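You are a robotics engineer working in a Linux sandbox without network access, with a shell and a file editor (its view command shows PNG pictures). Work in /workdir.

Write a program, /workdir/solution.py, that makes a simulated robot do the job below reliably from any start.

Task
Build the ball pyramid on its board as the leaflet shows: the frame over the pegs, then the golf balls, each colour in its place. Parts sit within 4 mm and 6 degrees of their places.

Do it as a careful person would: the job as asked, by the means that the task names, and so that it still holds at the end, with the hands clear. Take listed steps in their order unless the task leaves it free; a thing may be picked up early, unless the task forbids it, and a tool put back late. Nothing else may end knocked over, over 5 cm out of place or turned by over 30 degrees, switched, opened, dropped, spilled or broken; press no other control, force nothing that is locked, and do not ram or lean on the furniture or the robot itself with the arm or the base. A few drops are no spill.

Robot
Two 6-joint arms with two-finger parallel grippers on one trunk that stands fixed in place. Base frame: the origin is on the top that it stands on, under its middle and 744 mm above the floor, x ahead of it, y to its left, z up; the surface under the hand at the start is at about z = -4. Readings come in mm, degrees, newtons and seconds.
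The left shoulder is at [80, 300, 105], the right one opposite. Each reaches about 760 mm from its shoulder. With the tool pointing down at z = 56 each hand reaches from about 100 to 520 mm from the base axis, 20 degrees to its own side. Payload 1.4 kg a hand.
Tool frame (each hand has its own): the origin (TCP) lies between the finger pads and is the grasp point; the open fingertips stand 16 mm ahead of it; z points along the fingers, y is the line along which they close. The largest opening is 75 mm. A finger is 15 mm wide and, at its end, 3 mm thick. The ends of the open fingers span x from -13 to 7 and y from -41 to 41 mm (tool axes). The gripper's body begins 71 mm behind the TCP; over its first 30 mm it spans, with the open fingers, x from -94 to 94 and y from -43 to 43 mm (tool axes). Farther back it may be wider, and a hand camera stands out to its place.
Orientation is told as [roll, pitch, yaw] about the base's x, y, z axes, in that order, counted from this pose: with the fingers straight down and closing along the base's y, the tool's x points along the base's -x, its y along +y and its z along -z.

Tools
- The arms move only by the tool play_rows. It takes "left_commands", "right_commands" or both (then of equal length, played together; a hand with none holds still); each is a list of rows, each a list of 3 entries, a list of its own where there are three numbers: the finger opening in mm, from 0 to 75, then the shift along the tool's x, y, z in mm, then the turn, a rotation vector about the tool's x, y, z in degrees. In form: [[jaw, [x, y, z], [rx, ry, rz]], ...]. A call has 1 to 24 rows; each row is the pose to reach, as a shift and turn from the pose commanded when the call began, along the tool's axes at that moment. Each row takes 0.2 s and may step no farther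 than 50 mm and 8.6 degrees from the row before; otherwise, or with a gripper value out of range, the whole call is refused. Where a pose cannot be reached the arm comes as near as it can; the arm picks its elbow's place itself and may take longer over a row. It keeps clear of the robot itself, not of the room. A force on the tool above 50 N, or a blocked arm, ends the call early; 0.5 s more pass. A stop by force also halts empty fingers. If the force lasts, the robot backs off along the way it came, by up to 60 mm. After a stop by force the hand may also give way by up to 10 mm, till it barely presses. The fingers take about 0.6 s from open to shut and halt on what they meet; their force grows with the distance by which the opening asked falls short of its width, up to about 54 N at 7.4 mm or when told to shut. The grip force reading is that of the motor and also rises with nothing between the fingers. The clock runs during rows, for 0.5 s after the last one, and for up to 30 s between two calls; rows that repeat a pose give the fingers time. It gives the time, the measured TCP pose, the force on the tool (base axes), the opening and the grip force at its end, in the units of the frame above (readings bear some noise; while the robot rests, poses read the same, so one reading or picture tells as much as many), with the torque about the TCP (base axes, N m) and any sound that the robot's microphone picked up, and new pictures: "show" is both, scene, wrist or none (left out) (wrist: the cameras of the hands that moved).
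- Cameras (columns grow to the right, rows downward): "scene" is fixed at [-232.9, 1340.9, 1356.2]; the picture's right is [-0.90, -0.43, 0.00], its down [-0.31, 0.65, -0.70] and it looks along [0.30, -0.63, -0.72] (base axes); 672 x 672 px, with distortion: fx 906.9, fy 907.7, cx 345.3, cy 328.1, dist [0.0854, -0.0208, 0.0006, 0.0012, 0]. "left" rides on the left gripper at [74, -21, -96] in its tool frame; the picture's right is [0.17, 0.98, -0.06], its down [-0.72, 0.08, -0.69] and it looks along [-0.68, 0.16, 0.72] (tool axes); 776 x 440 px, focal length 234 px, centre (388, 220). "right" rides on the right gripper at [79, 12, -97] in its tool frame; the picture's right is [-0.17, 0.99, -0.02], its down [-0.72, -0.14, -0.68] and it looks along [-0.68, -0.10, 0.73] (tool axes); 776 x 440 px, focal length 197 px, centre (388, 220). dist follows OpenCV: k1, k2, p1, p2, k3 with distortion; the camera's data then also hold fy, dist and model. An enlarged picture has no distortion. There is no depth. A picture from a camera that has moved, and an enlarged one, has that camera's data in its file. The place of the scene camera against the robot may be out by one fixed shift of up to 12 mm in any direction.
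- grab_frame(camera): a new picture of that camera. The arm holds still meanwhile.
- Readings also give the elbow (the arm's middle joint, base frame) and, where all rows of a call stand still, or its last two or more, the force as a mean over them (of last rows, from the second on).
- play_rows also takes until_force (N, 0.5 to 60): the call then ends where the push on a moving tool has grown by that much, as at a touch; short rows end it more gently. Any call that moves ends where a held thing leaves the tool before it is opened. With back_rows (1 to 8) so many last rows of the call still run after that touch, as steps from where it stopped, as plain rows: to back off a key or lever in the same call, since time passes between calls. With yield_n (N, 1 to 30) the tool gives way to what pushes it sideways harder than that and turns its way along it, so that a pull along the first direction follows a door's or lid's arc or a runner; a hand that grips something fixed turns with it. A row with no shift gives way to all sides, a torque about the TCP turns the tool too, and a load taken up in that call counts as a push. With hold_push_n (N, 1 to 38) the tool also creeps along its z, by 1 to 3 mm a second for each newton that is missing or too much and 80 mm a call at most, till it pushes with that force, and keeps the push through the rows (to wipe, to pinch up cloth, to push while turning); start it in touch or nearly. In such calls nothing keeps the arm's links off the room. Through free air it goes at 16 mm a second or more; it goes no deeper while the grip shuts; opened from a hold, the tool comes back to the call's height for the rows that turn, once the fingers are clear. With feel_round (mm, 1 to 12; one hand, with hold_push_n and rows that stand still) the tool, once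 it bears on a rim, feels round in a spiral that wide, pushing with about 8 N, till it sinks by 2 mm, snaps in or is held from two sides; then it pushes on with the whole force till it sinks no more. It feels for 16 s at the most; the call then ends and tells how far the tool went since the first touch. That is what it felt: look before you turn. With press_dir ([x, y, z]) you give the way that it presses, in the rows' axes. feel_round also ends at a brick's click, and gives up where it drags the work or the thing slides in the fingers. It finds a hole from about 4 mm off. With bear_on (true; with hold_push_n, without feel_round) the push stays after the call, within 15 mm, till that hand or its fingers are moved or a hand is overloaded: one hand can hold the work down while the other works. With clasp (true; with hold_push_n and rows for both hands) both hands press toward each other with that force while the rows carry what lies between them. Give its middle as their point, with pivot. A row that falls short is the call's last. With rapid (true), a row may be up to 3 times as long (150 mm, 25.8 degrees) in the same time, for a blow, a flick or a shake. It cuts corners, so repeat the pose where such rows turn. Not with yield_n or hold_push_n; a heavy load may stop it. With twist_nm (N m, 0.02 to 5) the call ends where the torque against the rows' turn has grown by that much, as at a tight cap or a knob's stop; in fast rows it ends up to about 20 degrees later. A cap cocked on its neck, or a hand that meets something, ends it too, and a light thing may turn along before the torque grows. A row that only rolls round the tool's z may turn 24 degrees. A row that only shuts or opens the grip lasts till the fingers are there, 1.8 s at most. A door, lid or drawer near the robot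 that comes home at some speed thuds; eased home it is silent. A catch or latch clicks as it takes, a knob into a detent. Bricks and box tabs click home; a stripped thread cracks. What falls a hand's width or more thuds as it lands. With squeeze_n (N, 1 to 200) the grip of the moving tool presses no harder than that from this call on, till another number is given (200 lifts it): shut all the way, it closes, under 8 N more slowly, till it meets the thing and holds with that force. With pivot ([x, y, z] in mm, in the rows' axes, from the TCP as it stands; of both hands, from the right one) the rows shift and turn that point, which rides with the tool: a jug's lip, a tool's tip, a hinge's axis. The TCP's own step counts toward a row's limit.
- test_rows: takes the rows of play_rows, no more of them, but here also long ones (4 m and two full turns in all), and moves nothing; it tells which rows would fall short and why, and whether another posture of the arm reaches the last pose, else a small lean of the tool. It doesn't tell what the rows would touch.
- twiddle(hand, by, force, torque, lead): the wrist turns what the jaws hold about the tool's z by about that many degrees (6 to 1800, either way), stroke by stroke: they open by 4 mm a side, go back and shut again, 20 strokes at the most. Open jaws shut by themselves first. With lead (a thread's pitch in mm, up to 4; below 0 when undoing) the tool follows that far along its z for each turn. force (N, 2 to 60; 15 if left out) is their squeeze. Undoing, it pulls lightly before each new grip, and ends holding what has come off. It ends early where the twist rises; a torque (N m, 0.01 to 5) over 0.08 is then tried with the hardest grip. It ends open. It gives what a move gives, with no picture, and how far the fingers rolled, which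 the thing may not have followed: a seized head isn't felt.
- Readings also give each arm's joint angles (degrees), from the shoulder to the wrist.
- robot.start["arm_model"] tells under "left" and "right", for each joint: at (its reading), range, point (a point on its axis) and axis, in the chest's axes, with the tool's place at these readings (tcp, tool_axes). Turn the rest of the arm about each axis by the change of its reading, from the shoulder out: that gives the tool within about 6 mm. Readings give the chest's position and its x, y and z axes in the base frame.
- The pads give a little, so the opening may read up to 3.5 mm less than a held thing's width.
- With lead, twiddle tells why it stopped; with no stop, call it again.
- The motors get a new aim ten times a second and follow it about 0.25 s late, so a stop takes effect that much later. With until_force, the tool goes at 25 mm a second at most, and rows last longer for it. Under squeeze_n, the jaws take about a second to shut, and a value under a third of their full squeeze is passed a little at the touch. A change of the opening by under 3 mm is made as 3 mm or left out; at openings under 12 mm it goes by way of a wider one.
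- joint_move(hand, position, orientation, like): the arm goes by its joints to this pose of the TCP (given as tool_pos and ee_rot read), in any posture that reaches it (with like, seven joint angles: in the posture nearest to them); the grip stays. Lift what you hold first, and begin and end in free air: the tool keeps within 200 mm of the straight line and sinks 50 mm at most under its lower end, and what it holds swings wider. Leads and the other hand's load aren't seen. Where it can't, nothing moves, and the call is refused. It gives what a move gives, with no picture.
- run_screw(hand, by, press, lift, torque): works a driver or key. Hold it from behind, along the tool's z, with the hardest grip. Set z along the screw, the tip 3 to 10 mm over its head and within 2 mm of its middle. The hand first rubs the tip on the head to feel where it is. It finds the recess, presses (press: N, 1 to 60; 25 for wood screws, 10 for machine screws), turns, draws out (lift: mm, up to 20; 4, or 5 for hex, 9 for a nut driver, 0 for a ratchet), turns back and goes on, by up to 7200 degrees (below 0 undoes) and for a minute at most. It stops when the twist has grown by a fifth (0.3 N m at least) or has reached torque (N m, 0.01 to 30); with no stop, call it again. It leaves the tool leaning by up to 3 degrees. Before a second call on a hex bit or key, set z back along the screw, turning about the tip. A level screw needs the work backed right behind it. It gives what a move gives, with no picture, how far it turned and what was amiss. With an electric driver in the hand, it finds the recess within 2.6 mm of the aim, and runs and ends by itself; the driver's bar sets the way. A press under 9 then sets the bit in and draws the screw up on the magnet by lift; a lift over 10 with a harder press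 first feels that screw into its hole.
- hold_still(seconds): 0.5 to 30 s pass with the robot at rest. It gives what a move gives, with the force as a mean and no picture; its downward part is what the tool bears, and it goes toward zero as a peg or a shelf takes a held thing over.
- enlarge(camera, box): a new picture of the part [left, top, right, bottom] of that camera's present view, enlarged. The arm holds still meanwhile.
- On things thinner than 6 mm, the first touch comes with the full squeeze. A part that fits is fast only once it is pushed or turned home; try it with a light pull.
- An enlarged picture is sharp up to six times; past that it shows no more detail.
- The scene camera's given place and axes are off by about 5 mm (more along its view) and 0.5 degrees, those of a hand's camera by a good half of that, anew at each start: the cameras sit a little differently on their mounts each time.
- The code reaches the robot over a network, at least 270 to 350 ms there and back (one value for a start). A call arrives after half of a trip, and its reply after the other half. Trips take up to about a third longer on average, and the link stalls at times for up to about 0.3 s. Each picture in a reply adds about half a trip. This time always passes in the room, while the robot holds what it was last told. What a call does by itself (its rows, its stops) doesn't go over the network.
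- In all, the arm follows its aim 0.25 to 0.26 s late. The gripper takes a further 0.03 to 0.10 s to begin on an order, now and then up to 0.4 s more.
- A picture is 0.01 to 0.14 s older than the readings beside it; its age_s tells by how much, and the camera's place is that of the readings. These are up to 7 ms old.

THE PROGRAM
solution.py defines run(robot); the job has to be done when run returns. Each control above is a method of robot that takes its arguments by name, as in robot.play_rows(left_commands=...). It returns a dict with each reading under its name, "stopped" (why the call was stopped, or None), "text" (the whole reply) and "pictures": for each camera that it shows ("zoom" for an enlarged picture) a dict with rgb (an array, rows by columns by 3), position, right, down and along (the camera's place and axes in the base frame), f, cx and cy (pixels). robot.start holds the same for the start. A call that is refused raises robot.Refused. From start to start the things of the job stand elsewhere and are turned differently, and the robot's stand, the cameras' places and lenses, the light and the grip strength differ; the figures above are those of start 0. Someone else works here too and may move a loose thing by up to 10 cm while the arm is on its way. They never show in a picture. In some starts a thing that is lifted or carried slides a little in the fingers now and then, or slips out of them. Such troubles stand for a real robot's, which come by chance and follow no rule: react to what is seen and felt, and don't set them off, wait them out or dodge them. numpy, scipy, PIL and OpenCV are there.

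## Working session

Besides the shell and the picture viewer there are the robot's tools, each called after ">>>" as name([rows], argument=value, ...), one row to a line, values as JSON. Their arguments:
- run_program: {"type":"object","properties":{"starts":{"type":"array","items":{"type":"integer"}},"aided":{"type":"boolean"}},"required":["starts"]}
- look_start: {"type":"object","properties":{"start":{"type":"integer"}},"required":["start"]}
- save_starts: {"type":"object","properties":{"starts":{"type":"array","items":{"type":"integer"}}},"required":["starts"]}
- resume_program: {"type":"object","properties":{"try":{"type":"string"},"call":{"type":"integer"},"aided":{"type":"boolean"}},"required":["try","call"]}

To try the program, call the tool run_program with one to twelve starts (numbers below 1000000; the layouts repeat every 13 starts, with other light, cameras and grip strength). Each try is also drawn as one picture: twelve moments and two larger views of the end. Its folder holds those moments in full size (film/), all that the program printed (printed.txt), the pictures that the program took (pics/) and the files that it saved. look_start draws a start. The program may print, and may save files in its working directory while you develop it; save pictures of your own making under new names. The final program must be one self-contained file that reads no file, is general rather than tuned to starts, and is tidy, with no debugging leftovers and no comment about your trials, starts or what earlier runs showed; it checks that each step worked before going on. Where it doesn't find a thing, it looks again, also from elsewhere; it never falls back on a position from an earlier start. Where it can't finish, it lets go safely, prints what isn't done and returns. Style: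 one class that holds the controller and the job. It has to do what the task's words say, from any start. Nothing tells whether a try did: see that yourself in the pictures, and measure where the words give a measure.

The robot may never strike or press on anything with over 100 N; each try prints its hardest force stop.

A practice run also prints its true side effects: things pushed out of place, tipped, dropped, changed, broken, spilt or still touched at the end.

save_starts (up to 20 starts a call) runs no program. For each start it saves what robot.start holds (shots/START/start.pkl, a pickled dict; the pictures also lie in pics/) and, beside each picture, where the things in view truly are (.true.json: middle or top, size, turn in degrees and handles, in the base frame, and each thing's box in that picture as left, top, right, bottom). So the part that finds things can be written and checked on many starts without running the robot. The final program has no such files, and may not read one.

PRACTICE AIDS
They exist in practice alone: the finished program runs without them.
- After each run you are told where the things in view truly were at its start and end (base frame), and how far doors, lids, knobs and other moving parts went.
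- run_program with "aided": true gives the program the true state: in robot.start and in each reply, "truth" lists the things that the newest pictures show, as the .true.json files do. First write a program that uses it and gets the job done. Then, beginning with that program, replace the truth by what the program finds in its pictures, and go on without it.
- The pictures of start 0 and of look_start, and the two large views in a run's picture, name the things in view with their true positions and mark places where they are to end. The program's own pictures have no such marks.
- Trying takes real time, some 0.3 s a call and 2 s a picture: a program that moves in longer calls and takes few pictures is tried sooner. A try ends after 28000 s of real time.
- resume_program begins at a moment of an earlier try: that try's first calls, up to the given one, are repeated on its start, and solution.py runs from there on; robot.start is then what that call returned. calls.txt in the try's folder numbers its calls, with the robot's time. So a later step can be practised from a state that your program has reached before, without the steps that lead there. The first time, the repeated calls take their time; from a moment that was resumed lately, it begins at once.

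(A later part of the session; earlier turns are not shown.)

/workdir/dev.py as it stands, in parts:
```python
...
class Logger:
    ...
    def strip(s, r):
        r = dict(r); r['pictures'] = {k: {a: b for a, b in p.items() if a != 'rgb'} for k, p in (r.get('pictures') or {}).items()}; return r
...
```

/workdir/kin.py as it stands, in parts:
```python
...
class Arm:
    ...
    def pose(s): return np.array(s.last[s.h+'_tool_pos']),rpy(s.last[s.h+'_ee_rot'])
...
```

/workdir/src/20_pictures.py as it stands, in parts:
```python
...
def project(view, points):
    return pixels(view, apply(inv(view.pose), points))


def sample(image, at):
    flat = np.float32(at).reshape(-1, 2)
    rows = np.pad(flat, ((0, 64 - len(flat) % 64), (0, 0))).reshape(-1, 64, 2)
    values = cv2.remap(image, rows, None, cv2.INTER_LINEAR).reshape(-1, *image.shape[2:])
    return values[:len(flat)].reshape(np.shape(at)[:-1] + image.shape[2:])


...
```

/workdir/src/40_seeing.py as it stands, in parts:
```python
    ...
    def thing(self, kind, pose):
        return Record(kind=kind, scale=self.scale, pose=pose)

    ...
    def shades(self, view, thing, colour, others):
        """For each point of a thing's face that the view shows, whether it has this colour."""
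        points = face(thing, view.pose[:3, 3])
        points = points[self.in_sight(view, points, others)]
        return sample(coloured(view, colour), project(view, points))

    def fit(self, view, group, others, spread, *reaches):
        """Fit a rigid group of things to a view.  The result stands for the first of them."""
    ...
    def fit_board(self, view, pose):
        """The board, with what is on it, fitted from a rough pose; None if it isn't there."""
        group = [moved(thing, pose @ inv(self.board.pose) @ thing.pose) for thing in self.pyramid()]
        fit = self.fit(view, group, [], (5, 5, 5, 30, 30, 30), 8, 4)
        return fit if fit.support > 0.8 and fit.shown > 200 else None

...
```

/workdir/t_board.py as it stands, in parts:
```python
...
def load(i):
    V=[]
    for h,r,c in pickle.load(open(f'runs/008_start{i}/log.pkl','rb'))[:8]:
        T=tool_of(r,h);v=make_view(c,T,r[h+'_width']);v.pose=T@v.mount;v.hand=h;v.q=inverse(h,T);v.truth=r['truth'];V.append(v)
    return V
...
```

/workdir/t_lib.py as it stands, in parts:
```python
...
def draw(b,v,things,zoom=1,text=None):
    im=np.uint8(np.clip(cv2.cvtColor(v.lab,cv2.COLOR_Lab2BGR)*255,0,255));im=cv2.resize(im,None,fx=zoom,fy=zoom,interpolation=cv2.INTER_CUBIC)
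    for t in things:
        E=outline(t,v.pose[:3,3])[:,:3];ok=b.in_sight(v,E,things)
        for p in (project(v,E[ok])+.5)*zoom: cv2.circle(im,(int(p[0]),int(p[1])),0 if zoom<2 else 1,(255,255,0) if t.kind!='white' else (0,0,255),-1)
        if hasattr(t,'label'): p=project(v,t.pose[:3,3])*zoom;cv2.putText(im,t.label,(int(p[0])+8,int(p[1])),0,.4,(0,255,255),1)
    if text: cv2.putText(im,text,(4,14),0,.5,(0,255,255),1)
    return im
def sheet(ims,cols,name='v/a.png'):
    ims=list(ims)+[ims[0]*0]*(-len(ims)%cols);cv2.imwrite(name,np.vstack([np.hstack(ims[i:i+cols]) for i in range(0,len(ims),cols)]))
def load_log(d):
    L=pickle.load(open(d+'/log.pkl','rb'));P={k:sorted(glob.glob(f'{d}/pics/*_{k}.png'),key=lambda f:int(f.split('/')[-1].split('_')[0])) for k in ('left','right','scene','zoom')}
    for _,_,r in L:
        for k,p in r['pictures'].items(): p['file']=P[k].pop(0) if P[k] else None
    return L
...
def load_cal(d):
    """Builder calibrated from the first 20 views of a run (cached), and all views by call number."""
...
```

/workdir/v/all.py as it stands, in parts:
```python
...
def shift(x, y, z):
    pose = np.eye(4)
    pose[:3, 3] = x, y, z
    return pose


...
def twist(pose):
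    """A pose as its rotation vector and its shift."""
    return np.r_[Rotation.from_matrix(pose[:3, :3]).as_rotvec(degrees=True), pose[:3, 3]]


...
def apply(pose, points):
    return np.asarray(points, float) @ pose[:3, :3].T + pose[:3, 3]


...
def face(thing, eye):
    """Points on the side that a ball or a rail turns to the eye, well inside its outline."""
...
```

>>> run_program(starts=[26,27,28,29,35,36], aided=true)

```text
start 26: the program ran to its end; ended at 490 s after 201 calls; force stops 0; side effects: none; picture: runs/011_start26/film.png
truly, at the start (base frame, mm): pyramid board middle [297.0, 189.0, 16.0], turned 169.0 degrees; dark rail middle [469.0, 142.0, 4.0], turned -84.0 degrees; light rail middle [345.0, 0.0, 4.0], turned 1.0 degrees; dark rail middle [311.0, -52.0, 4.0], turned 170.0 degrees; light rail middle [292.0, 371.0, 4.0], turned 160.0 degrees; orange golf ball middle [566.0, 547.0, 17.0], turned -34.0 degrees; white golf ball middle [179.0, -296.0, 17.0], turned -164.0 degrees; orange golf ball middle [494.0, 323.0, 17.0], turned 51.0 degrees; white golf ball middle [250.0, -288.0, 17.0], turned -90.0 degrees; white golf ball middle [368.0, 518.0, 22.0], turned 168.0 degrees; white golf ball middle [260.0, -199.0, 22.0], turned -177.0 degrees; orange golf ball middle [227.0, 660.0, 17.0], turned 69.0 degrees; white golf ball middle [268.0, -124.0, 22.0], turned -33.0 degrees; orange golf ball middle [520.0, -112.0, 17.0], turned 112.0 degrees; yellow golf ball middle [500.0, 639.0, 17.0], turned -20.0 degrees; yellow golf ball middle [133.0, -62.0, 17.0], turned 30.0 degrees
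truly, at the end (base frame, mm): pyramid board middle [296.0, 189.0, 16.0], turned 169.0 degrees; dark rail middle [205.0, 194.0, 25.0], turned -101.0 degrees; light rail middle [278.0, 96.0, 26.0], turned -11.0 degrees; dark rail middle [383.0, 160.0, 25.0], turned 79.0 degrees; light rail middle [310.0, 260.0, 26.0], turned 169.0 degrees; orange golf ball middle [566.0, 547.0, 17.0], turned -34.0 degrees; white golf ball middle [179.0, -296.0, 17.0], turned -164.0 degrees; orange golf ball middle [494.0, 323.0, 17.0], turned 51.0 degrees; white golf ball middle [250.0, -288.0, 17.0], turned -90.0 degrees; white golf ball middle [368.0, 518.0, 22.0], turned 168.0 degrees; white golf ball middle [260.0, -199.0, 22.0], turned -177.0 degrees; orange golf ball middle [227.0, 660.0, 17.0], turned 69.0 degrees; white golf ball middle [268.0, -124.0, 22.0], turned -33.0 degrees; orange golf ball middle [520.0, -112.0, 17.0], turned 112.0 degrees; yellow golf ball middle [500.0, 639.0, 17.0], turned -20.0 degrees; yellow golf ball middle [133.0, -62.0, 17.0], turned 30.0 degrees
Not in place: white ball, white ball, white ball, white ball, white ball, orange ball, orange ball, orange ball, orange ball, yellow ball, yellow ball, yellow ball, yellow ball, pink ball

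start 27: the program ran to its end; ended at 1249 s after 463 calls; force stops 0; side effects: none; picture: runs/011_start27/film.png
truly, at the start (base frame, mm): pyramid board middle [345.0, -126.0, 16.0], turned -85.0 degrees; dark rail middle [109.0, -126.0, 4.0], turned -88.0 degrees; light rail middle [452.0, -319.0, 4.0], turned 173.0 degrees; dark rail middle [286.0, 88.0, 4.0], turned 6.0 degrees; light rail middle [285.0, 37.0, 4.0], turned 179.0 degrees; orange golf ball middle [264.0, 328.0, 17.0], turned -173.0 degrees; white golf ball middle [113.0, -443.0, 17.0], turned -76.0 degrees; orange golf ball middle [378.0, 178.0, 22.0], turned -173.0 degrees; white golf ball middle [269.0, -610.0, 17.0], turned -178.0 degrees; white golf ball middle [103.0, 15.0, 17.0], turned -145.0 degrees; white golf ball middle [633.0, -381.0, 17.0], turned -92.0 degrees; orange golf ball middle [398.0, 390.0, 17.0], turned -25.0 degrees; white golf ball middle [487.0, -559.0, 17.0], turned 0.0 degrees; orange golf ball middle [514.0, -232.0, 17.0], turned 90.0 degrees; yellow golf ball middle [71.0, 161.0, 17.0], turned 84.0 degrees; yellow golf ball middle [322.0, -280.0, 17.0], turned -84.0 degrees
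truly, at the end (base frame, mm): pyramid board middle [345.0, -126.0, 16.0], turned -85.0 degrees; dark rail middle [348.0, -37.0, 25.0], turned 5.0 degrees; light rail middle [437.0, -118.0, 26.0], turned 95.0 degrees; dark rail middle [363.0, -213.0, 25.0], turned 5.0 degrees; light rail middle [274.0, -132.0, 26.0], turned -85.0 degrees; orange golf ball middle [397.0, -76.0, 33.0], turned 174.0 degrees; white golf ball middle [311.0, -129.0, 33.0], turned 55.0 degrees; orange golf ball middle [404.0, -166.0, 33.0], turned 106.0 degrees; white golf ball middle [356.0, -125.0, 33.0], turned -90.0 degrees; white golf ball middle [359.0, -170.0, 33.0], turned -108.0 degrees; white golf ball middle [352.0, -80.0, 33.0], turned -18.0 degrees; orange golf ball middle [307.0, -84.0, 33.0], turned -77.0 degrees; white golf ball middle [400.0, -121.0, 33.0], turned 49.0 degrees; orange golf ball middle [314.0, -174.0, 33.0], turned 47.0 degrees; yellow golf ball middle [71.0, 161.0, 17.0], turned 84.0 degrees; yellow golf ball middle [322.0, -280.0, 17.0], turned -84.0 degrees
Not in place: yellow ball, yellow ball, yellow ball, pink ball

start 28: the program ran to its end; ended at 906 s after 313 calls; force stops 0; side effects: none; picture: runs/011_start28/film.png
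truly, at the start (base frame, mm): pyramid board middle [298.0, 186.0, 12.0], turned -94.0 degrees; dark rail middle [348.0, 336.0, 0.0], turned -9.0 degrees; light rail middle [192.0, 49.0, 0.0], turned -3.0 degrees; dark rail middle [284.0, 441.0, 0.0], turned -4.0 degrees; light rail middle [301.0, -13.0, 0.0], turned -4.0 degrees; orange golf ball middle [473.0, 338.0, 13.0], turned 32.0 degrees; white golf ball middle [134.0, -38.0, 13.0], turned -19.0 degrees; orange golf ball middle [179.0, 376.0, 13.0], turned 8.0 degrees; white golf ball middle [26.0, 153.0, 13.0], turned -29.0 degrees; white golf ball middle [555.0, 582.0, 13.0], turned -3.0 degrees; white golf ball middle [246.0, -262.0, 13.0], turned 145.0 degrees; orange golf ball middle [332.0, 696.0, 13.0], turned 152.0 degrees; white golf ball middle [325.0, -141.0, 18.0], turned -80.0 degrees; orange golf ball middle [420.0, -265.0, 13.0], turned 3.0 degrees; yellow golf ball middle [151.0, 491.0, 13.0], turned 139.0 degrees; yellow golf ball middle [518.0, -105.0, 13.0], turned 57.0 degrees
truly, at the end (base frame, mm): pyramid board middle [298.0, 186.0, 12.0], turned -94.0 degrees; dark rail middle [302.0, 100.0, 21.0], turned -4.0 degrees; light rail middle [387.0, 180.0, 21.0], turned -94.0 degrees; dark rail middle [314.0, 271.0, 21.0], turned -4.0 degrees; light rail middle [229.0, 191.0, 21.0], turned -94.0 degrees; orange golf ball middle [473.0, 338.0, 13.0], turned 32.0 degrees; white golf ball middle [134.0, -38.0, 13.0], turned -19.0 degrees; orange golf ball middle [179.0, 376.0, 13.0], turned 8.0 degrees; white golf ball middle [26.0, 153.0, 13.0], turned -29.0 degrees; white golf ball middle [308.0, 185.0, 28.0], turned -57.0 degrees; white golf ball middle [305.0, 142.0, 28.0],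 turned -148.0 degrees; orange golf ball middle [332.0, 696.0, 13.0], turned 152.0 degrees; white golf ball middle [325.0, -141.0, 18.0], turned -80.0 degrees; orange golf ball middle [420.0, -265.0, 13.0], turned 3.0 degrees; yellow golf ball middle [151.0, 491.0, 13.0], turned 139.0 degrees; yellow golf ball middle [518.0, -105.0, 13.0], turned 57.0 degrees
Not in place: white ball, white ball, white ball, orange ball, orange ball, orange ball, orange ball, yellow ball, yellow ball, yellow ball, yellow ball, pink ball

start 29: the program ran to its end; ended at 898 s after 334 calls; force stops 0; side effects: none; picture: runs/011_start29/film.png
truly, at the start (base frame, mm): pyramid board middle [280.0, 253.0, 13.0], turned -97.0 degrees; dark rail middle [342.0, 13.0, 1.0], turned -19.0 degrees; light rail middle [232.0, 106.0, 1.0], turned -9.0 degrees; dark rail middle [426.0, 447.0, 1.0], turned -12.0 degrees; light rail middle [390.0, 398.0, 1.0], turned -23.0 degrees; orange golf ball middle [276.0, 726.0, 14.0], turned -1.0 degrees; white golf ball middle [519.0, -100.0, 14.0], turned 137.0 degrees; orange golf ball middle [355.0, 695.0, 14.0], turned -81.0 degrees; white golf ball middle [367.0, -254.0, 14.0], turned 127.0 degrees; white golf ball middle [653.0, 490.0, 14.0], turned -67.0 degrees; white golf ball middle [433.0, 147.0, 14.0], turned 5.0 degrees; orange golf ball middle [555.0, 651.0, 14.0], turned 0.0 degrees; white golf ball middle [465.0, 46.0, 14.0], turned 3.0 degrees; orange golf ball middle [60.0, 79.0, 14.0], turned -107.0 degrees; yellow golf ball middle [520.0, 376.0, 14.0], turned 153.0 degrees; yellow golf ball middle [283.0, -269.0, 14.0], turned 16.0 degrees
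truly, at the end (base frame, mm): pyramid board middle [280.0, 253.0, 13.0], turned -97.0 degrees; dark rail middle [281.0, 165.0, 22.0], turned -7.0 degrees; light rail middle [370.0, 242.0, 22.0], turned -97.0 degrees; dark rail middle [301.0, 337.0, 22.0], turned -7.0 degrees; light rail middle [211.0, 260.0, 22.0], turned -96.0 degrees; orange golf ball middle [329.0, 202.0, 29.0], turned -116.0 degrees; white golf ball middle [247.0, 257.0, 29.0], turned 171.0 degrees; orange golf ball middle [252.0, 300.0, 29.0], turned -85.0 degrees; white golf ball middle [291.0, 251.0, 29.0], turned -177.0 degrees; white golf ball middle [335.0, 246.0, 29.0], turned -143.0 degrees; white golf ball middle [296.0, 295.0, 29.0], turned 90.0 degrees; orange golf ball middle [340.0, 290.0, 29.0], turned 1.0 degrees; white golf ball middle [285.0, 208.0, 29.0], turned -36.0 degrees; orange golf ball middle [60.0, 79.0, 14.0], turned -107.0 degrees; yellow golf ball middle [520.0, 376.0, 14.0], turned 153.0 degrees; yellow golf ball middle [283.0, -269.0, 14.0], turned 16.0 degrees
Not in place: orange ball, yellow ball, yellow ball, yellow ball, yellow ball, pink ball

start 35: the program ran to its end; ended at 1470 s after 527 calls; force stops 1, the hardest at 66 N; side effects: none; picture: runs/011_start35/film.png
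truly, at the start (base frame, mm): pyramid board middle [236.0, -200.0, 17.0], turned -88.0 degrees; dark rail middle [233.0, -56.0, 4.0], turned -6.0 degrees; light rail middle [248.0, -373.0, 4.0], turned 4.0 degrees; dark rail middle [227.0, -2.0, 4.0], turned -9.0 degrees; light rail middle [290.0, -417.0, 4.0], turned 2.0 degrees; orange golf ball middle [68.0, 138.0, 17.0], turned 50.0 degrees; white golf ball middle [425.0, -266.0, 17.0], turned 153.0 degrees; orange golf ball middle [241.0, 298.0, 17.0], turned -104.0 degrees; white golf ball middle [549.0, -447.0, 17.0], turned -1.0 degrees; white golf ball middle [-1.0, -185.0, 17.0], turned 55.0 degrees; white golf ball middle [100.0, -533.0, 17.0], turned -91.0 degrees; orange golf ball middle [528.0, 142.0, 17.0], turned -125.0 degrees; white golf ball middle [431.0, -399.0, 17.0], turned -80.0 degrees; orange golf ball middle [339.0, -649.0, 17.0], turned -62.0 degrees; yellow golf ball middle [391.0, -4.0, 17.0], turned -51.0 degrees; yellow golf ball middle [209.0, -669.0, 17.0], turned 20.0 degrees
truly, at the end (base frame, mm): pyramid board middle [236.0, -200.0, 17.0], turned -88.0 degrees; dark rail middle [250.0, -289.0, 26.0], turned -178.0 degrees; light rail middle [164.0, -202.0, 26.0], turned 92.0 degrees; dark rail middle [244.0, -110.0, 26.0], turned -178.0 degrees; light rail middle [329.0, -197.0, 26.0], turned 92.0 degrees; orange golf ball middle [203.0, -246.0, 33.0], turned -43.0 degrees; white golf ball middle [248.0, -245.0, 33.0], turned -116.0 degrees; orange golf ball middle [200.0, -155.0, 33.0], turned -165.0 degrees; white golf ball middle [201.0, -201.0, 33.0], turned -43.0 degrees; orange golf ball middle [294.0, -243.0, 33.0], turned -48.0 degrees; yellow golf ball middle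 [270.0, -221.0, 60.0], turned -87.0 degrees; yellow golf ball middle [209.0, -669.0, 17.0], turned 20.0 degrees; yellow golf ball middle [269.0, -176.0, 60.0], turned 65.0 degrees; yellow golf ball middle [223.0, -177.0, 60.0], turned 54.0 degrees; pink golf ball middle [339.0, 258.0, 17.0], turned -126.0 degrees; ball holder middle [303.0, -529.0, 2.0], turned -86.0 degrees
Not in place: yellow ball, pink ball

start 36: the program ran to its end; ended at 562 s after 220 calls; force stops 0; side effects: none; picture: runs/011_start36/film.png
truly, at the start (base frame, mm): pyramid board middle [275.0, 206.0, 17.0], turned -83.0 degrees; dark rail middle [326.0, 44.0, 5.0], turned -23.0 degrees; light rail middle [273.0, 357.0, 5.0], turned -8.0 degrees; dark rail middle [281.0, 402.0, 5.0], turned -10.0 degrees; light rail middle [313.0, -35.0, 5.0], turned -11.0 degrees; orange golf ball middle [330.0, 653.0, 18.0], turned 153.0 degrees; white golf ball middle [92.0, -11.0, 18.0], turned -139.0 degrees; orange golf ball middle [470.0, 384.0, 18.0], turned 156.0 degrees; white golf ball middle [494.0, -263.0, 18.0], turned 97.0 degrees; white golf ball middle [485.0, 265.0, 18.0], turned -157.0 degrees; white golf ball middle [527.0, -68.0, 18.0], turned -9.0 degrees; orange golf ball middle [511.0, 655.0, 18.0], turned 149.0 degrees; white golf ball middle [543.0, -133.0, 18.0], turned -76.0 degrees; orange golf ball middle [296.0, -246.0, 18.0], turned -161.0 degrees; yellow golf ball middle [165.0, 451.0, 18.0], turned 123.0 degrees; yellow golf ball middle [39.0, -126.0, 18.0], turned 15.0 degrees
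truly, at the end (base frame, mm): pyramid board middle [275.0, 206.0, 17.0], turned -83.0 degrees; dark rail middle [295.0, 123.0, 26.0], turned 7.0 degrees; light rail middle [363.0, 216.0, 26.0], turned -83.0 degrees; dark rail middle [276.0, 291.0, 26.0], turned 7.0 degrees; light rail middle [207.0, 198.0, 26.0], turned -83.0 degrees; white golf ball middle [92.0, -11.0, 18.0], turned -139.0 degrees; orange golf ball middle [470.0, 384.0, 18.0], turned 156.0 degrees; white golf ball middle [285.0, 207.0, 33.0], turned 159.0 degrees; white golf ball middle [485.0, 265.0, 18.0], turned -157.0 degrees; orange golf ball middle [511.0, 655.0, 18.0], turned 149.0 degrees; orange golf ball middle [296.0, -246.0, 18.0], turned -161.0 degrees; yellow golf ball middle [165.0, 451.0, 18.0], turned 123.0 degrees; yellow golf ball middle [39.0, -126.0, 18.0], turned 15.0 degrees; yellow golf ball middle [563.0, 463.0, 18.0], turned 69.0 degrees; yellow golf ball middle [338.0, -113.0, 22.0], turned 173.0 degrees; pink golf ball middle [569.0, 576.0, 18.0], turned -29.0 degrees
Not in place: white ball, white ball, white ball, white ball, orange ball, orange ball, orange ball, orange ball, yellow ball, yellow ball, yellow ball, yellow ball, pink ball
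```

```bash
cd /workdir; for s in 26 36 29; do echo == $s; grep -v glide runs/011_start$s/notes.txt | grep -m1 -B6 -A8 FAILED | cut -c1-150; done; for s in 26 27 28 29 35 36; do echo == $s $(grep -oE 'PICK FAILED|PLACE FAILED|SEARCH|LOST|STOPPED|NO ROUTE|JUDGED' runs/011_start$s/notes.txt | sort | uniq -c); done
```

```text
== 26
[136 377s]   board [-0.09 -0.03 -0.31  2.28  1.2  -1.4 ] sup 0.92 731
[136 377s]   rail dark par 0.63 [0.91 0.41 0.2  0.47 0.15 0.1  0.15 0.18 0.18] [0.06 0.03] [-0.3 -0.9 -0.8]
[136 377s]   rail light par 0.77 [0.94 0.29 0.27 0.71 0.17 0.08 0.46 0.17 0.06] [-0.17  0.23] [ 0.5 -0.   0.2]
[136 377s]   rail light par 0.98 [0.95 0.12 0.02 0.49 0.05 0.04 0.38 0.06 0.1 ] [0.04 0.16] [0.3 1.1 0.3]
[136 377s] STEP ('white', 'left', array([ 174.5 , -295.94,   16.8 ]), array([293.63, 177.45,  32.88]), 2.4)
[138 384s]   hover white seen True [ 178.27 -293.41   18.06] moved [3.77 2.52 1.26] sup 1.00 48 truth [ 0.7 -2.6 -1.1]
[140 389s]  PICK FAILED
[140 389s] STEP ('white', 'left', array([ 178.27, -293.41,   18.06]), array([293.63, 177.45,  32.88]), 2.3)
[142 392s]   hover white seen True [ 180.77 -293.24   18.83] moved [2.5  0.17 0.76] sup 1.00 48 truth [-1.8 -2.8 -1.8]
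[144 397s]  PICK FAILED
[144 397s] STEP ('white', 'left', array([ 180.77, -293.24,   18.83]), array([293.63, 177.45,  32.88]), 2.3)
[146 400s]   hover white seen True [ 181.22 -293.11   18.69] moved [ 0.45  0.13 -0.14] sup 1.00 48 truth [-2.2 -2.9 -1.7]
[148 406s]  PICK FAILED
[148 406s] STEP ('white', 'left', array([ 181.22, -293.11,   18.69]), array([293.63, 177.45,  32.88]), 2.3)
[150 409s]   hover white seen True [ 180.45 -293.37   18.54] moved [-0.77 -0.26 -0.15] sup 1.00 48 truth [-1.4 -2.6 -1.5]
== 36
[152 403s]   placed True truth [0.1 2.9 1.6]
[152 403s] STEP ('white', 'right', array([ 542.48, -132.42,   18.92]), array([290.23, 161.13,  31.51]), 2.6)
[154 412s]   hover white seen True [ 549.6  -133.93   22.72] moved [ 7.12 -1.51  3.8 ] sup 1.00 48 truth [-6.6  0.9 -4.7]
[156 415s]   hover white seen True [ 553.39 -135.81   24.83] moved [ 3.79 -1.88  2.11] sup 1.00 48 truth [-10.4   2.8  -6.8]
[158 419s]   hover white seen True [ 554.87 -135.45   26.01] moved [1.48 0.36 1.18] sup 1.00 48 truth [-11.9   2.5  -8. ]
[160 423s]   rise [-2.47 -0.02 -0.04] sup 0.30 48
[161 425s]  PICK FAILED
[161 425s] STEP ('white', 'right', array([ 554.87, -135.45,   26.01]), array([290.23, 161.13,  31.51]), 2.9)
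[163 431s]   hover white seen True [ 554.47 -133.35   25.9 ] moved [-0.41  2.11 -0.11] sup 1.00 48 truth [-11.5   0.3  -7.9]
[165 434s]   rise [-2.45 -0.17 -0.04] sup 0.25 48
[166 437s]  PICK FAILED
[166 437s] STEP ('white', 'right', array([ 554.47, -133.35,   25.9 ]), array([290.23, 161.13,  31.51]), 2.9)
[168 442s]   hover white seen True [ 554.28 -133.29   25.1 ] moved [-0.18  0.05 -0.8 ] sup 1.00 48 truth [-11.3   0.3  -7.1]
[170 446s]   rise [-2.93  0.31 -0.05] sup 0.26 48
[171 448s]  PICK FAILED
== 29
[279 729s]   off [-0.06 -0.68 26.84] [-0.06 -0.68 26.84]
[283 736s]   board [-0.04  0.03  0.26 -1.07  0.49 -0.15] sup 0.91 815
[283 736s]   placed True truth [ 0.1  0.8 -2. ]
[283 736s] STEP ('orange', 'left', array([58.22, 76.34, 12.84]), array([242.1 , 210.95,  31.04]), 10.0)
[285 746s]   hover orange seen True [60.14 75.96 13.71] moved [ 1.92 -0.38  0.87] sup 1.00 48 truth [-0.1  3.   0.3]
[287 750s]   rise [0.48 0.41 0.11] sup 1.00 48
[289 754s]  PICK FAILED
[289 754s] STEP ('orange', 'left', array([60.14, 75.96, 13.71]), array([242.1 , 210.95,  31.04]), 10.0)
[291 760s]   hover orange seen True [61.87 75.68 12.84] moved [ 1.73 -0.27 -0.87] sup 1.00 48 truth [-1.9  3.3  1.2]
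[293 766s]  PICK FAILED
[293 766s] STEP ('orange', 'left', array([61.87, 75.68, 12.84]), array([242.1 , 210.95,  31.04]), 9.9)
[295 773s]   hover orange seen True [60.59 75.54 12.84] moved [-1.27 -0.14  0.  ] sup 1.00 48 truth [-0.6  3.5  1.2]
[297 779s]  PICK FAILED
[297 779s] STEP ('orange', 'left', array([60.59, 75.54, 12.84]), array([242.1 , 210.95,  31.04]), 10.0)
[299 786s]   hover orange seen True [61.52 75.75 12.84] moved [0.93 0.2  0.  ] sup 1.00 48 truth [-1.5  3.3  1.2]
== 26 12 PICK FAILED
== 27 15 PICK FAILED 4 SEARCH
== 28 2 JUDGED 12 PICK FAILED 4 SEARCH
== 29 2 JUDGED 12 PICK FAILED 1 SEARCH
== 35 2 JUDGED 9 PICK FAILED 1 PLACE FAILED 5 SEARCH 1 STOPPED
== 36 12 PICK FAILED
```

```bash
cd /workdir && for s in 26 27 28 29 35; do echo == $s; grep -B3 'PICK FAILED' runs/011_start$s/notes.txt | cut -c1-130 | head -9; done; grep -B12 -A8 STOPPED runs/011_start35/notes.txt | cut -c1-330
```

```text
== 26
[136 377s] STEP ('white', 'left', array([ 174.5 , -295.94,   16.8 ]), array([293.63, 177.45,  32.88]), 2.4)
[138 384s]   hover white seen True [ 178.27 -293.41   18.06] moved [3.77 2.52 1.26] sup 1.00 48 truth [ 0.7 -2.6 -1.1]
[139 387s]    glide [-2.67  4.44 11.98] 1.46 F [-2.4, 12.5, -3.8]
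[140 389s]  PICK FAILED
[140 389s] STEP ('white', 'left', array([ 178.27, -293.41,   18.06]), array([293.63, 177.45,  32.88]), 2.3)
[142 392s]   hover white seen True [ 180.77 -293.24   18.83] moved [2.5  0.17 0.76] sup 1.00 48 truth [-1.8 -2.8 -1.8]
[143 395s]    glide [-4.26  1.41 12.75] 0.59 F [-0.7, 0.3, 0.8]
[144 397s]  PICK FAILED
[144 397s] STEP ('white', 'left', array([ 180.77, -293.24,   18.83]), array([293.63, 177.45,  32.88]), 2.3)
== 27
[65 212s]   placed True truth [ 0.9 -0.3 -1.5]
[65 212s] STEP ('yellow', 'right', array([ 287.07, -242.94,   37.06]), array([170.  , -20.  ,  17.77]), 0.4)
[68 223s]   hover yellow seen False [ 287.07 -242.94   37.06] moved [0. 0. 0.] sup 0.77 24 truth [ 34.9 -37.1 -20.1]
[68 223s]  PICK FAILED
--
[120 353s]  found lloooopwwwwwyyyy
[120 353s] STEP ('light', 'left', array([326.73, 153.98,   4.93]), array([ 275.41, -131.2 ,   25.95]), 6.8)
[123 369s]   hover light seen False [326.73 153.98   4.93] moved [0. 0. 0.] sup 0.65 196 truth [ -41.7 -117.    -0.9]
[123 369s]  PICK FAILED
== 28
[268 764s]   placed True truth [ 0.8  1.8 -1.2]
[268 764s] STEP ('white', 'left', array([ 324.78, -138.43,   18.5 ]), array([350.88, 181.03,  29.22]), 2.2)
[271 780s]   hover white seen False [ 324.78 -138.43   18.5 ] moved [0. 0. 0.] sup 0.85 48 truth [ 0.2 -2.6 -0.5]
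[271 780s]  PICK FAILED
[271 780s] STEP ('white', 'left', array([133.18, -39.19,  15.4 ]), array([350.88, 181.03,  29.22]), 1.6)
[273 787s]   hover white seen False [133.18 -39.19  15.4 ] moved [0. 0. 0.] sup 1.00 48 truth [ 0.8  1.2 -2.4]
[273 787s]  PICK FAILED
[273 787s] STEP ('white', 'left', array([ 26.61, 151.88,  15.74]), array([350.88, 181.03,  29.22]), 1.9)
[275 795s]   hover white seen True [ 25.7  151.92  16.33] moved [-0.91  0.04  0.59] sup 1.00 48 truth [ 0.3  1.1 -3.3]
== 29
[286 749s]    glide [-0.49  2.5   0.96] -0.15 F [0.1, 1.5, -0.1]
[287 750s]   rise [0.48 0.41 0.11] sup 1.00 48
[288 751s]    glide [-0.96  2.19 27.85] -0.17 F [1.2, -0.3, 1.0]
[289 754s]  PICK FAILED
[289 754s] STEP ('orange', 'left', array([60.14, 75.96, 13.71]), array([242.1 , 210.95,  31.04]), 10.0)
[291 760s]   hover orange seen True [61.87 75.68 12.84] moved [ 1.73 -0.27 -0.87] sup 1.00 48 truth [-1.9  3.3  1.2]
[292 764s]    glide [ 1.21  3.09 25.67] 0.51 F [0.1, -1.7, 1.5]
[293 766s]  PICK FAILED
[293 766s] STEP ('orange', 'left', array([61.87, 75.68, 12.84]), array([242.1 , 210.95,  31.04]), 9.9)
== 35
[350 950s]   placed True truth [-0.5 -1.8  0.6]
[350 950s] STEP ('yellow', 'right', array([ 207.29, -667.21,   20.01]), array([ 224.2 , -175.26,   59.84]), 2.7)
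[352 958s]   hover yellow seen False [ 207.29 -667.21   20.01] moved [0. 0. 0.] sup 0.95 48 truth [ 1.7 -1.8 -3. ]
[352 958s]  PICK FAILED
--
[435 1169s]  found py
[435 1169s] STEP ('yellow', 'right', array([ 206.46, -666.47,   19.67]), array([ 225.22, -221.61,   59.47]), 9.7)
[437 1183s]   hover yellow seen False [ 206.46 -666.47   19.67] moved [0. 0. 0.] sup 1.00 48 truth [ 2.5 -2.5 -2.7]
[437 1183s]  PICK FAILED
[309 840s]   rise [-0.28 -0.11 -0.04] sup 1.00 48
[310 842s]    glide [ 0.89 -0.68 -0.45] -0.11 F [-0.8, -5.8, -0.7]
[311 844s]   width 41.3 42.3 [-0.22 -0.88 -1.17]
[314 853s]   load [ 0.    0.    0.    3.1  -0.47 -1.17] [1. 1. 1.] 28
[314 853s]   board [ 0.   -0.02 -0.31 -0.31  0.61 -1.3 ] sup 0.91 727
[317 865s]   load [-0.    0.   -0.    0.78  0.6  -0.52] [0.81 0.91 0.81] 28
[317 865s]   board [-0.01 -0.02  0.16  0.35  0.44  0.08] sup 0.83 783
[319 874s]   load [ 0.   -0.    0.   -0.7  -0.53  0.63] [0.85 0.85 0.85] 28
[319 874s]   board [-0.07 -0.02 -0.32 -0.07 -1.25  1.11] sup 0.91 582
[319 874s]  PLACE FAILED
[323 884s]    glide [ -0.43  11.97 -29.75] 0.16 F [-2.6, 0.8, 11.3]
[324 887s]    glide [33.38 21.48 -3.91] -0.22 F [-5.1, 0.0, 19.0]
[325 888s]   STOPPED stopped in row 1 (right hand): the force on the tool passed its limit at 66 N (the readings are from after the stop); the commanded pose is now the measured one time: 887.8
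left_tool_pos: [157.0, 466.0, 233.9]
left_ee_rot: [0.3, -20.3, 59.9]
left_force: [-0.1, -0.7, -1.0]
left_mean force: [0.98, 0.48, 1.25]
left_torque: [0.0, 0.0, -0.01]
left_width: 48.3
left_finger_force: 0.0
left_joint angles: [-59.4, -20.1, 0.0, 95.1, 84.7, 90.5, 0.5]
```

```bash
cd /workdir && cat > t_txt.py <<'E'
import pickle,sys,glob,re,collections
for d in sys.argv[1:]:
    L=pickle.load(open(d+'/log.pkl','rb'));seen=collections.Counter()
    for n,(name,kw,r) in enumerate(L[1:],1):
        t=r['text'].split('time:')[0].strip();k=re.sub(r'[-\d.]+','#',t)
        seen[k]+=1
        if seen[k]<=2 and len(t)>40: print(d[5:],n,r['stopped'] is not None,t[:520])
E
python3 t_txt.py runs/011_start*; python3 - <<'E'
import pickle
L=pickle.load(open('/workdir/runs/011_start29/log.pkl','rb'));print(L[288][2].keys()); print(L[286][2]['text'][:60])
E
```

```text
dict_keys(['stopped', 'text', 'time', 'left_tool_pos', 'left_ee_rot', 'left_force', 'left_torque', 'left_width', 'left_finger_force', 'left_joint angles', 'left_elbow', 'left hand out of reach, approached as far as the arm can', 'right_tool_pos', 'right_ee_rot', 'right_force', 'right_torque', 'right_width', 'right_finger_force', 'right_joint angles', 'right_elbow', "left joints allow a turn about the tool's z of", 'chest position', 'chest axes', 'truth', 'pictures'])
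time: 748.8
left_tool_pos: [40.1, 59.3, 61.9]
left_ee_rot: [
```

```bash
cd /workdir && cat > t_txt.py <<'E'
import pickle,sys,glob,re,collections
seen=collections.Counter()
for d in sys.argv[1:]:
    L=pickle.load(open(d+'/log.pkl','rb'));o=[]
    for n,(name,kw,r) in enumerate(L[1:],1):
        for t in r['text'].split('\n'):
            if re.match(r'(time|left_|right_|chest|truth|picture|\w+ joints allow)',t):continue
            k=re.sub(r'[-\d.]+(, )?|left|right','',t);seen[k]+=1;o.append(n)
            if seen[k]<=1: print(d[5:],n,t[:600])
    print(d,sorted(set(o))[:60])
E
python3 t_txt.py runs/011_start*
```

```text
011_start26 139 left hand out of reach, approached as far as the arm can: row 5 (row 5: the arm would meet the other arm; short by 8.0 mm and 1.0 degrees)
011_start26 159 left hand out of reach, approached as far as the arm can: row 3 (row 3: the arm can't take that pose from this posture; short by 9.0 mm and 1.0 degrees)
011_start26 175 left hand out of reach, approached as far as the arm can: row 2 (row 2: the arm is stretched; short by 14.0 mm and 1.0 degrees)
runs/011_start26 [139, 154, 159, 160, 162, 163, 164, 166, 167, 168, 170, 174, 175, 176, 178, 179, 180, 182, 183, 184, 186, 187, 188, 190, 191, 192, 194, 195, 196, 198, 199]
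011_start27 417 right hand out of reach, approached as far as the arm can: row 5 (row 5: the arm would meet the robot's body; short by 4.0 mm and 0.0 degrees)
runs/011_start27 [417, 418, 421, 425, 426, 429, 430, 433, 437, 438, 441, 442, 445, 446, 449, 450, 453, 454, 457, 458, 459, 461, 462]
011_start28 296 left hand out of reach, approached as far as the arm can: row 8 (row 8: joint 4 at its end (1 is at the shoulder); short by 3.0 mm and 0.0 degrees)
runs/011_start28 [276, 285, 296, 313]
runs/011_start29 [288, 334]
011_start35 325 stops so far: 1, the hardest at 66 N
011_start35 325 stopped in row 1 (right hand): the force on the tool passed its limit at 66 N (the readings are from after the stop); the commanded pose is now the measured one
runs/011_start35 [306, 320, 325, 326, 327, 328, 329, 330, 331, 332, 333, 334, 335, 336, 337, 338, 339, 340, 341, 342, 343, 344, 345, 346, 347, 348, 349, 350, 351, 352, 353, 354, 355, 356, 357, 358, 359, 360, 361, 362, 363, 364, 365, 366, 367, 368, 369, 370, 371, 372, 373, 374, 375, 376, 377, 378, 379, 380, 381, 382]
runs/011_start36 []
```

```bash
cd /workdir && cat > t_x.py <<'E'
from t_lib import *
import re
for s,N in ((26,(138,139,140,142,143,154,159)),(27,(416,417,418,421)),(28,(276,285,296)),(29,(286,288,289,290)),(35,(305,306,307,308,313,319,320,321,322,323,324,325))):
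    L=load_log(f'runs/011_start{s}')
    for n in N:
        name,kw,r=L[n];h='left' if 'left_commands' in kw else 'right'
        t=[x for x in r['text'].split('\n') if 'out of reach' in x]
        print(s,n,h,len(kw[h+'_commands']),np.round(r[h+'_tool_pos']),np.round(r[h+'_ee_rot']),np.round(r[h+'_joint angles']),t[0][55:] if t else '')
E
python3 t_x.py; sed -i "s/|truth|/|truth|stops so|/" t_txt.py; grep -E '^\[(30[3-9]) ' runs/011_start35/notes.txt | cut -c1-150
```

```text
26 138 left 1 [ 165. -273.  104.] [ -6. -36. -70.] [79. 53.  0. 38. 53. 90.  8.] 
26 139 left 6 [ 170. -290.   72.] [ -1. -36. -77.] [79. 59.  0. 34. 51. 91.  2.] n: row 5 (row 5: the arm would meet the other arm; short by 8.0 mm and 1.0 degrees)
26 140 left 7 [ 165. -261.  144.] [ -2. -36. -75.] [79. 58.  0. 18. 68. 90.  4.] 
26 142 left 1 [ 167. -266.  109.] [ -2. -36. -76.] [79. 51.  0. 40. 53. 90.  2.] 
26 143 left 7 [ 174. -292.   74.] [ -1. -37. -77.] [79. 59.  0. 33. 51. 90.  1.] 
26 154 left 5 [ 174. -291.   54.] [ -1. -36. -77.] [79. 58.  0. 39. 47. 90.  2.] n: row 3 (row 3: the arm would meet the other arm; short by 6.0 mm and 0.0 degrees)
26 159 left 8 [ 173. -285.  113.] [ -2. -38. -75.] [79. 62.  0. 18. 63. 90.  3.] n: row 3 (row 3: the arm can't take that pose from this posture; short by 9.0 mm and 1.0 degrees)
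27 416 right 1 [ 71. 147. 108.] [12. -9. 33.] [84. 32.  0. 68. 65. 89. 50.] 
27 417 right 6 [ 68. 160.  72.] [13. -9. 33.] [84. 34.  0. 72. 58. 89. 51.] an: row 5 (row 5: the arm would meet the robot's body; short by 4.0 mm and 0.0 degrees)
27 418 right 7 [ 69. 149. 141.] [12. -9. 33.] [84. 34.  0. 57. 74. 89. 50.] an: row 6 (row 6: the arm would meet the other arm; short by 5.0 mm and 0.0 degrees)
27 421 right 6 [ 70. 159.  70.] [ 13. -10.  33.] [84. 34.  0. 73. 57. 89. 51.] an: row 6 (row 6: the arm would meet the robot's body; short by 5.0 mm and 0.0 degrees)
28 276 left 6 [ 31. 169.  58.] [ -9. -11. -74.] [ 90. -35.   0. 144.  59.  84.  15.] n: row 5 (row 5: the arm would meet the robot's body; short by 4.0 mm and 0.0 degrees)
28 285 left 5 [ 33. 168.  53.] [ -9. -10. -74.] [ 89. -33.   0. 144.  58.  84.  15.] n: row 1 (row 1: the arm would meet the robot's body; short by 3.0 mm and 0.0 degrees)
28 296 left 8 [ 33. 178. 191.] [-10. -11. -74.] [ 88. -32.   0. 112.  87.  83.  14.] n: row 8 (row 8: joint 4 at its end (1 is at the shoulder); short by 3.0 mm and 0.0 degrees)
29 286 left 7 [40. 59. 62.] [-15. -15. -43.] [ 87. -18.   0. 135.  42.  90.  43.] 
29 288 left 5 [40. 59. 62.] [-15. -15. -43.] [ 87. -18.   0. 135.  42.  90.  43.] n: row 1 (row 1: the arm would meet the robot's body; short by 4.0 mm and 0.0 degrees)
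29 289 left 8 [ 40.  75. 164.] [-15. -15. -43.] [ 87. -22.   0. 114.  67.  90.  42.] 
29 290 left 3 [ 41.  71. 140.] [-15. -15. -43.] [ 87. -22.   0. 120.  61.  90.  42.] 
35 305 left 22 [158. 466. 234.] [  0. -20.  60.] [-59. -20.   0.  95.  85.  90.   1.] 
35 306 right 24 [ 56. 137. 114.] [ 12. -14.  51.] [87. 28.  0. 72. 62. 88. 35.] an: row 24 (row 24: the arm would meet the other arm; short by 4.0 mm and 0.0 degrees)
35 307 right 1 [ 56. 137. 114.] [ 12. -14.  51.] [87. 28.  0. 72. 62. 88. 35.] 
35 308 right 6 [ 55. 149.  68.] [ 12. -14.  51.] [87. 31.  0. 79. 52. 88. 35.] 
35 313 right 15 [ 191. -252.  127.] [ 15.  -9. -38.] [  2. -39.   0. 130.  73.  84.  40.] 
35 319 right 1 [ 212. -264.  120.] [22.  5. 22.] [  0.  -5.   0. 115.  84.  72. -23.] 
35 320 right 6 [ 214. -264.  136.] [22.  6. 22.] [  0.  -5.   0. 111.  87.  72. -23.] an: row 3 (row 3: joint 4 at its end (1 is at the shoulder); short by 20.0 mm and 0.0 degrees)
35 321 right 7 [ 364. -210.   50.] [  1. -17.  14.] [ 16.   6.   0. 115.  42.  89.   2.] 
35 322 right 1 [ 364. -210.   50.] [  1. -17.  14.] [ 16.   6.   0. 115.  42.  89.   2.] 
35 323 right 7 [ 384. -207.   27.] [  2. -21.  14.] [ 15.   9.   0. 118.  32.  89.   1.] 
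35 324 right 6 [ 417. -197.   25.] [  2. -29.  14.] [ 15.  10.   0. 119.  22.  89.   1.] 
35 325 right 3 [ 414. -198.   18.] [  2. -28.  14.] [ 16.  11.   0. 119.  22.  89.   2.] 
[304 819s]   board [-0.05  0.03 -0.2   0.   -1.52  0.56] sup 0.72 973
[304 819s]   placed True truth [-0.1 -1.2 -0.8]
[304 819s] STEP ('orange', 'right', array([ 68.79, 142.82,  16.14]), array([ 202.99, -244.88,   33.7 ]), 7.8)
[307 836s]   hover orange seen True [ 70.01 139.96  19.36] moved [ 1.22 -2.86  3.22] sup 1.00 48 truth [-2.  -2.  -2.4]
[308 839s]    glide [0.82 2.71 2.76] -0.04 F [0.5, 0.7, 1.4]
[309 840s]   rise [-0.28 -0.11 -0.04] sup 1.00 48
```

```bash
cd /workdir && cat > t_x.py <<'E'
from t_lib import *
I=[]
for s,n,k,p in ((36,158,'white',(543,-133,18)),(28,271,'white',(325,-140,18)),(28,273,'white',(134,-38,14)),(35,352,'yellow',(208,-668,18)),(27,68,'yellow',(322,-280,17)),(27,123,'light',(326,154,5))):
    b,V=load_cal(f'runs/011_start{s}');v=V[n];t=b.thing(k,shift(*p));f=b.fit(v,[t],[],(.05,.05,3,8,8,3),6,3)
    h=sample(v.hsv,project(v,face(f,v.pose[:3,3])));print(s,f.pose[:3,3],f.support,np.percentile(h,(10,50,90),axis=0).T.ravel(),b.shades(v,f,k,[]).mean())
    I.append(draw(b,v,[f],1)[:330,130:650]);del V
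sheet(I,3)
E
python3 t_x.py
```

```text
36 [ 540.11 -135.22   16.39] 0.07204935802468634 [132.37 139.55 203.79   0.05   0.17   0.22   0.6    0.85   2.11] 0.47265625
28 [ 324.13 -143.6    19.13] 0.9999999999999997 [38.28 41.07 46.01  0.13  0.25  0.4   2.16  2.49  2.73] 0.47395834
28 [132.97 -39.13  16.04] 0.9999999999999996 [39.4  43.68 55.59  0.07  0.23  0.37  1.98  2.41  2.88] 0.5764974
35 [ 207.4 -667.4   19.8] 0.9999999999999997 [44.28 45.87 48.71  0.68  0.76  0.83  1.25  1.43  1.65] 0.48402914
27 [ 322.08 -278.17   16.63] 0.9999999999999999 [53.92 58.1  60.38  0.6   0.7   0.78  0.87  1.18  1.48] 0.9895833
27 [323.36 152.64  12.23] 0.5770115608953535 [34.75 39.18 41.73  0.29  0.34  0.41  1.42  1.7   2.23] 0.88763505
```

View /workdir/v/a.png

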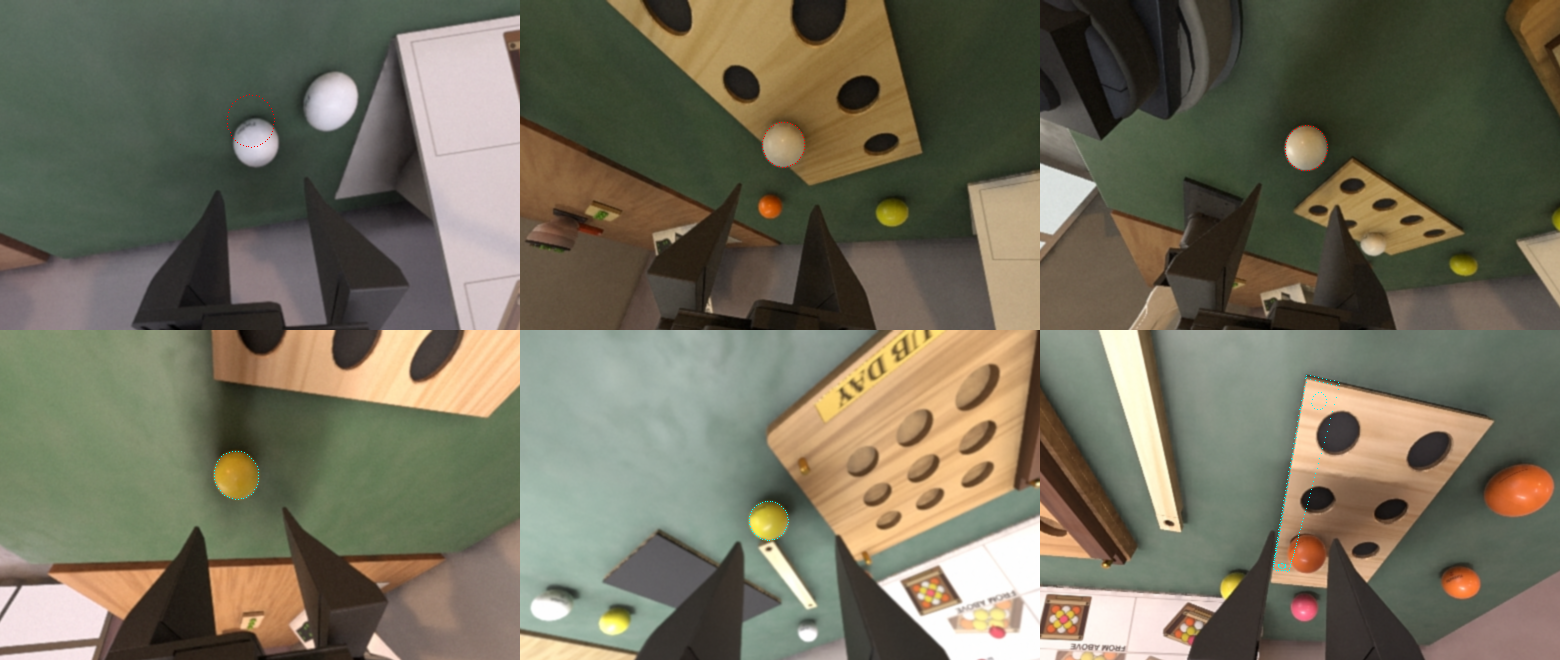

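```bash
cd /workdir
cat > t_x.py <<'E'
from t_lib import *
b,V=load_cal('runs/011_start36')
for h,a in b.arms.items(): print(h,a.faults)
I=[]
for n in (154,156,158,160):
    v=V[n];t=b.thing('white',shift(554,-135,25));f=b.fit(v,[t],[],(.05,.05,3,20,20,20),12,3);print(n,v.q,f.pose[:3,3],f.support,apply(inv(v.pose),f.pose[:3,3]),np.sqrt(np.diag(f.doubt))[3:])
    I.append(draw(b,v,[f],2)[100:520,580:960])
for n,v in V.items():
    if v.hand=='right' and n<50:
        f=b.fit_board(v,b.board.pose);print(n,v.q.round(),f and twist(inv(b.board.pose)@f.pose))
sheet(I,4)
L=load_log('runs/011_start36');print([L[n][2]['pictures']['right'].get('age_s') for n in (154,156,158,160)],[L[n][2]['right_tool_pos'] for n in (157,158,159,160)],[x['centre'] for x in L[158][2]['truth'] if 'white' in x['name']])
E
python3 t_x.py; grep -E 'hover white' runs/011_start36/notes.txt | head -3 | cut -c1-140
```

```text
left [-0.16 -0.01  0.1  -1.77  1.87 -1.59  0.34  0.13  0.48 -0.16  0.05  0.1  -0.93 -0.48  0.09  0.09 -0.34 -0.1  -6.69 -5.99 -0.5 ]
right [ 0.   -0.17  0.35  4.26  0.16 -3.34  0.57  0.08  0.33 -0.28 -0.16 -0.09  0.49  0.91 -3.4  -0.28 -1.42  0.   19.31 -1.89 -5.92]
154 [20.22 49.58 36.89 73.92  0.37  2.66] [ 549.6  -134.08   23.12] 0.9999999999999996 [ -1.94 -71.22 185.22] [0.79 0.24 1.02]
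156 [19.88 52.82 30.38 76.89  0.37  2.51] [ 553.39 -135.91   25.29] 0.9999999999999996 [ -2.77 -72.79 182.09] [0.76 0.23 1.  ]
158 [ 17.57  54.36  28.28  78.45   0.73 -17.99] [ 554.84 -135.51   26.43] 0.9999999999999999 [ -1.82 -68.37 181.38] [0.74 0.19 1.  ]
160 [ 16.61  52.61  41.44  66.53   1.02 -24.84] [ 549.2  -135.2    22.61] 0.9999999999999993 [ -3.71 -46.49 145.71] [0.48 0.17 0.62]
14 [ 88. -12.  90.  85. -24. 112.] [-0.03  0.14  0.16 -0.16 -0.18 -0.  ]
16 [ 51. -12.  90.  85. -25. 112.] [ 0.28  0.17 -0.22 -0.28  0.81 -1.29]
18 [ 12. -12.  90.  85. -25. 112.] None
20 [-25. -12.  90.  85. -25. 112.] None
22 [ 64.  36.  47.  82.  15. 102.] [-0.36  0.33  0.01 -1.7  -2.21 -0.22]
24 [51. 17. 83. 15. 23. 89.] [-0.07  0.29  0.11  0.28  0.39 -1.  ]
26 [ 92.  11.  93.  76. -33.  85.] [-0.   -0.16  0.11 -0.06  0.01  0.52]
29 [ 41.  40.  52.  80.  33. -60.] [-0.16 -0.23 -0.22  0.51 -0.19  1.23]
31 [ 68. -17. 128.  -9. -12. -93.] [ 0.5   0.18  0.08  0.21  0.18 -1.79]
33 [  52.   -1.  116.   48.   36. -100.] [ 0.01  0.06 -0.1  -0.18  0.47 -0.44]
[0.03, 0.036, 0.024, 0.022] [[540.9, -131.9, 111.2], [540.0, -132.7, 109.0], [552.7, -132.2, 69.1], [553.0, -131.7, 68.3]] [[92.0, -11.0, 18.0], [485.0, 265.0, 18.0], [527.0, -68.0, 18.0], [543.0, -133.0, 18.0]]
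[133 370s]   hover white seen True [ 494.84 -262.15   20.38] moved [-3.04  4.43  3.99] sup 1.00 48 truth [-0.8 -0.9 -2.4]
[154 412s]   hover white seen True [ 549.6  -133.93   22.72] moved [ 7.12 -1.51  3.8 ] sup 1.00 48 truth [-6.6  0.9 -4.7]
[156 415s]   hover white seen True [ 553.39 -135.81   24.83] moved [ 3.79 -1.88  2.11] sup 1.00 48 truth [-10.4   2.8  -6.8]
```

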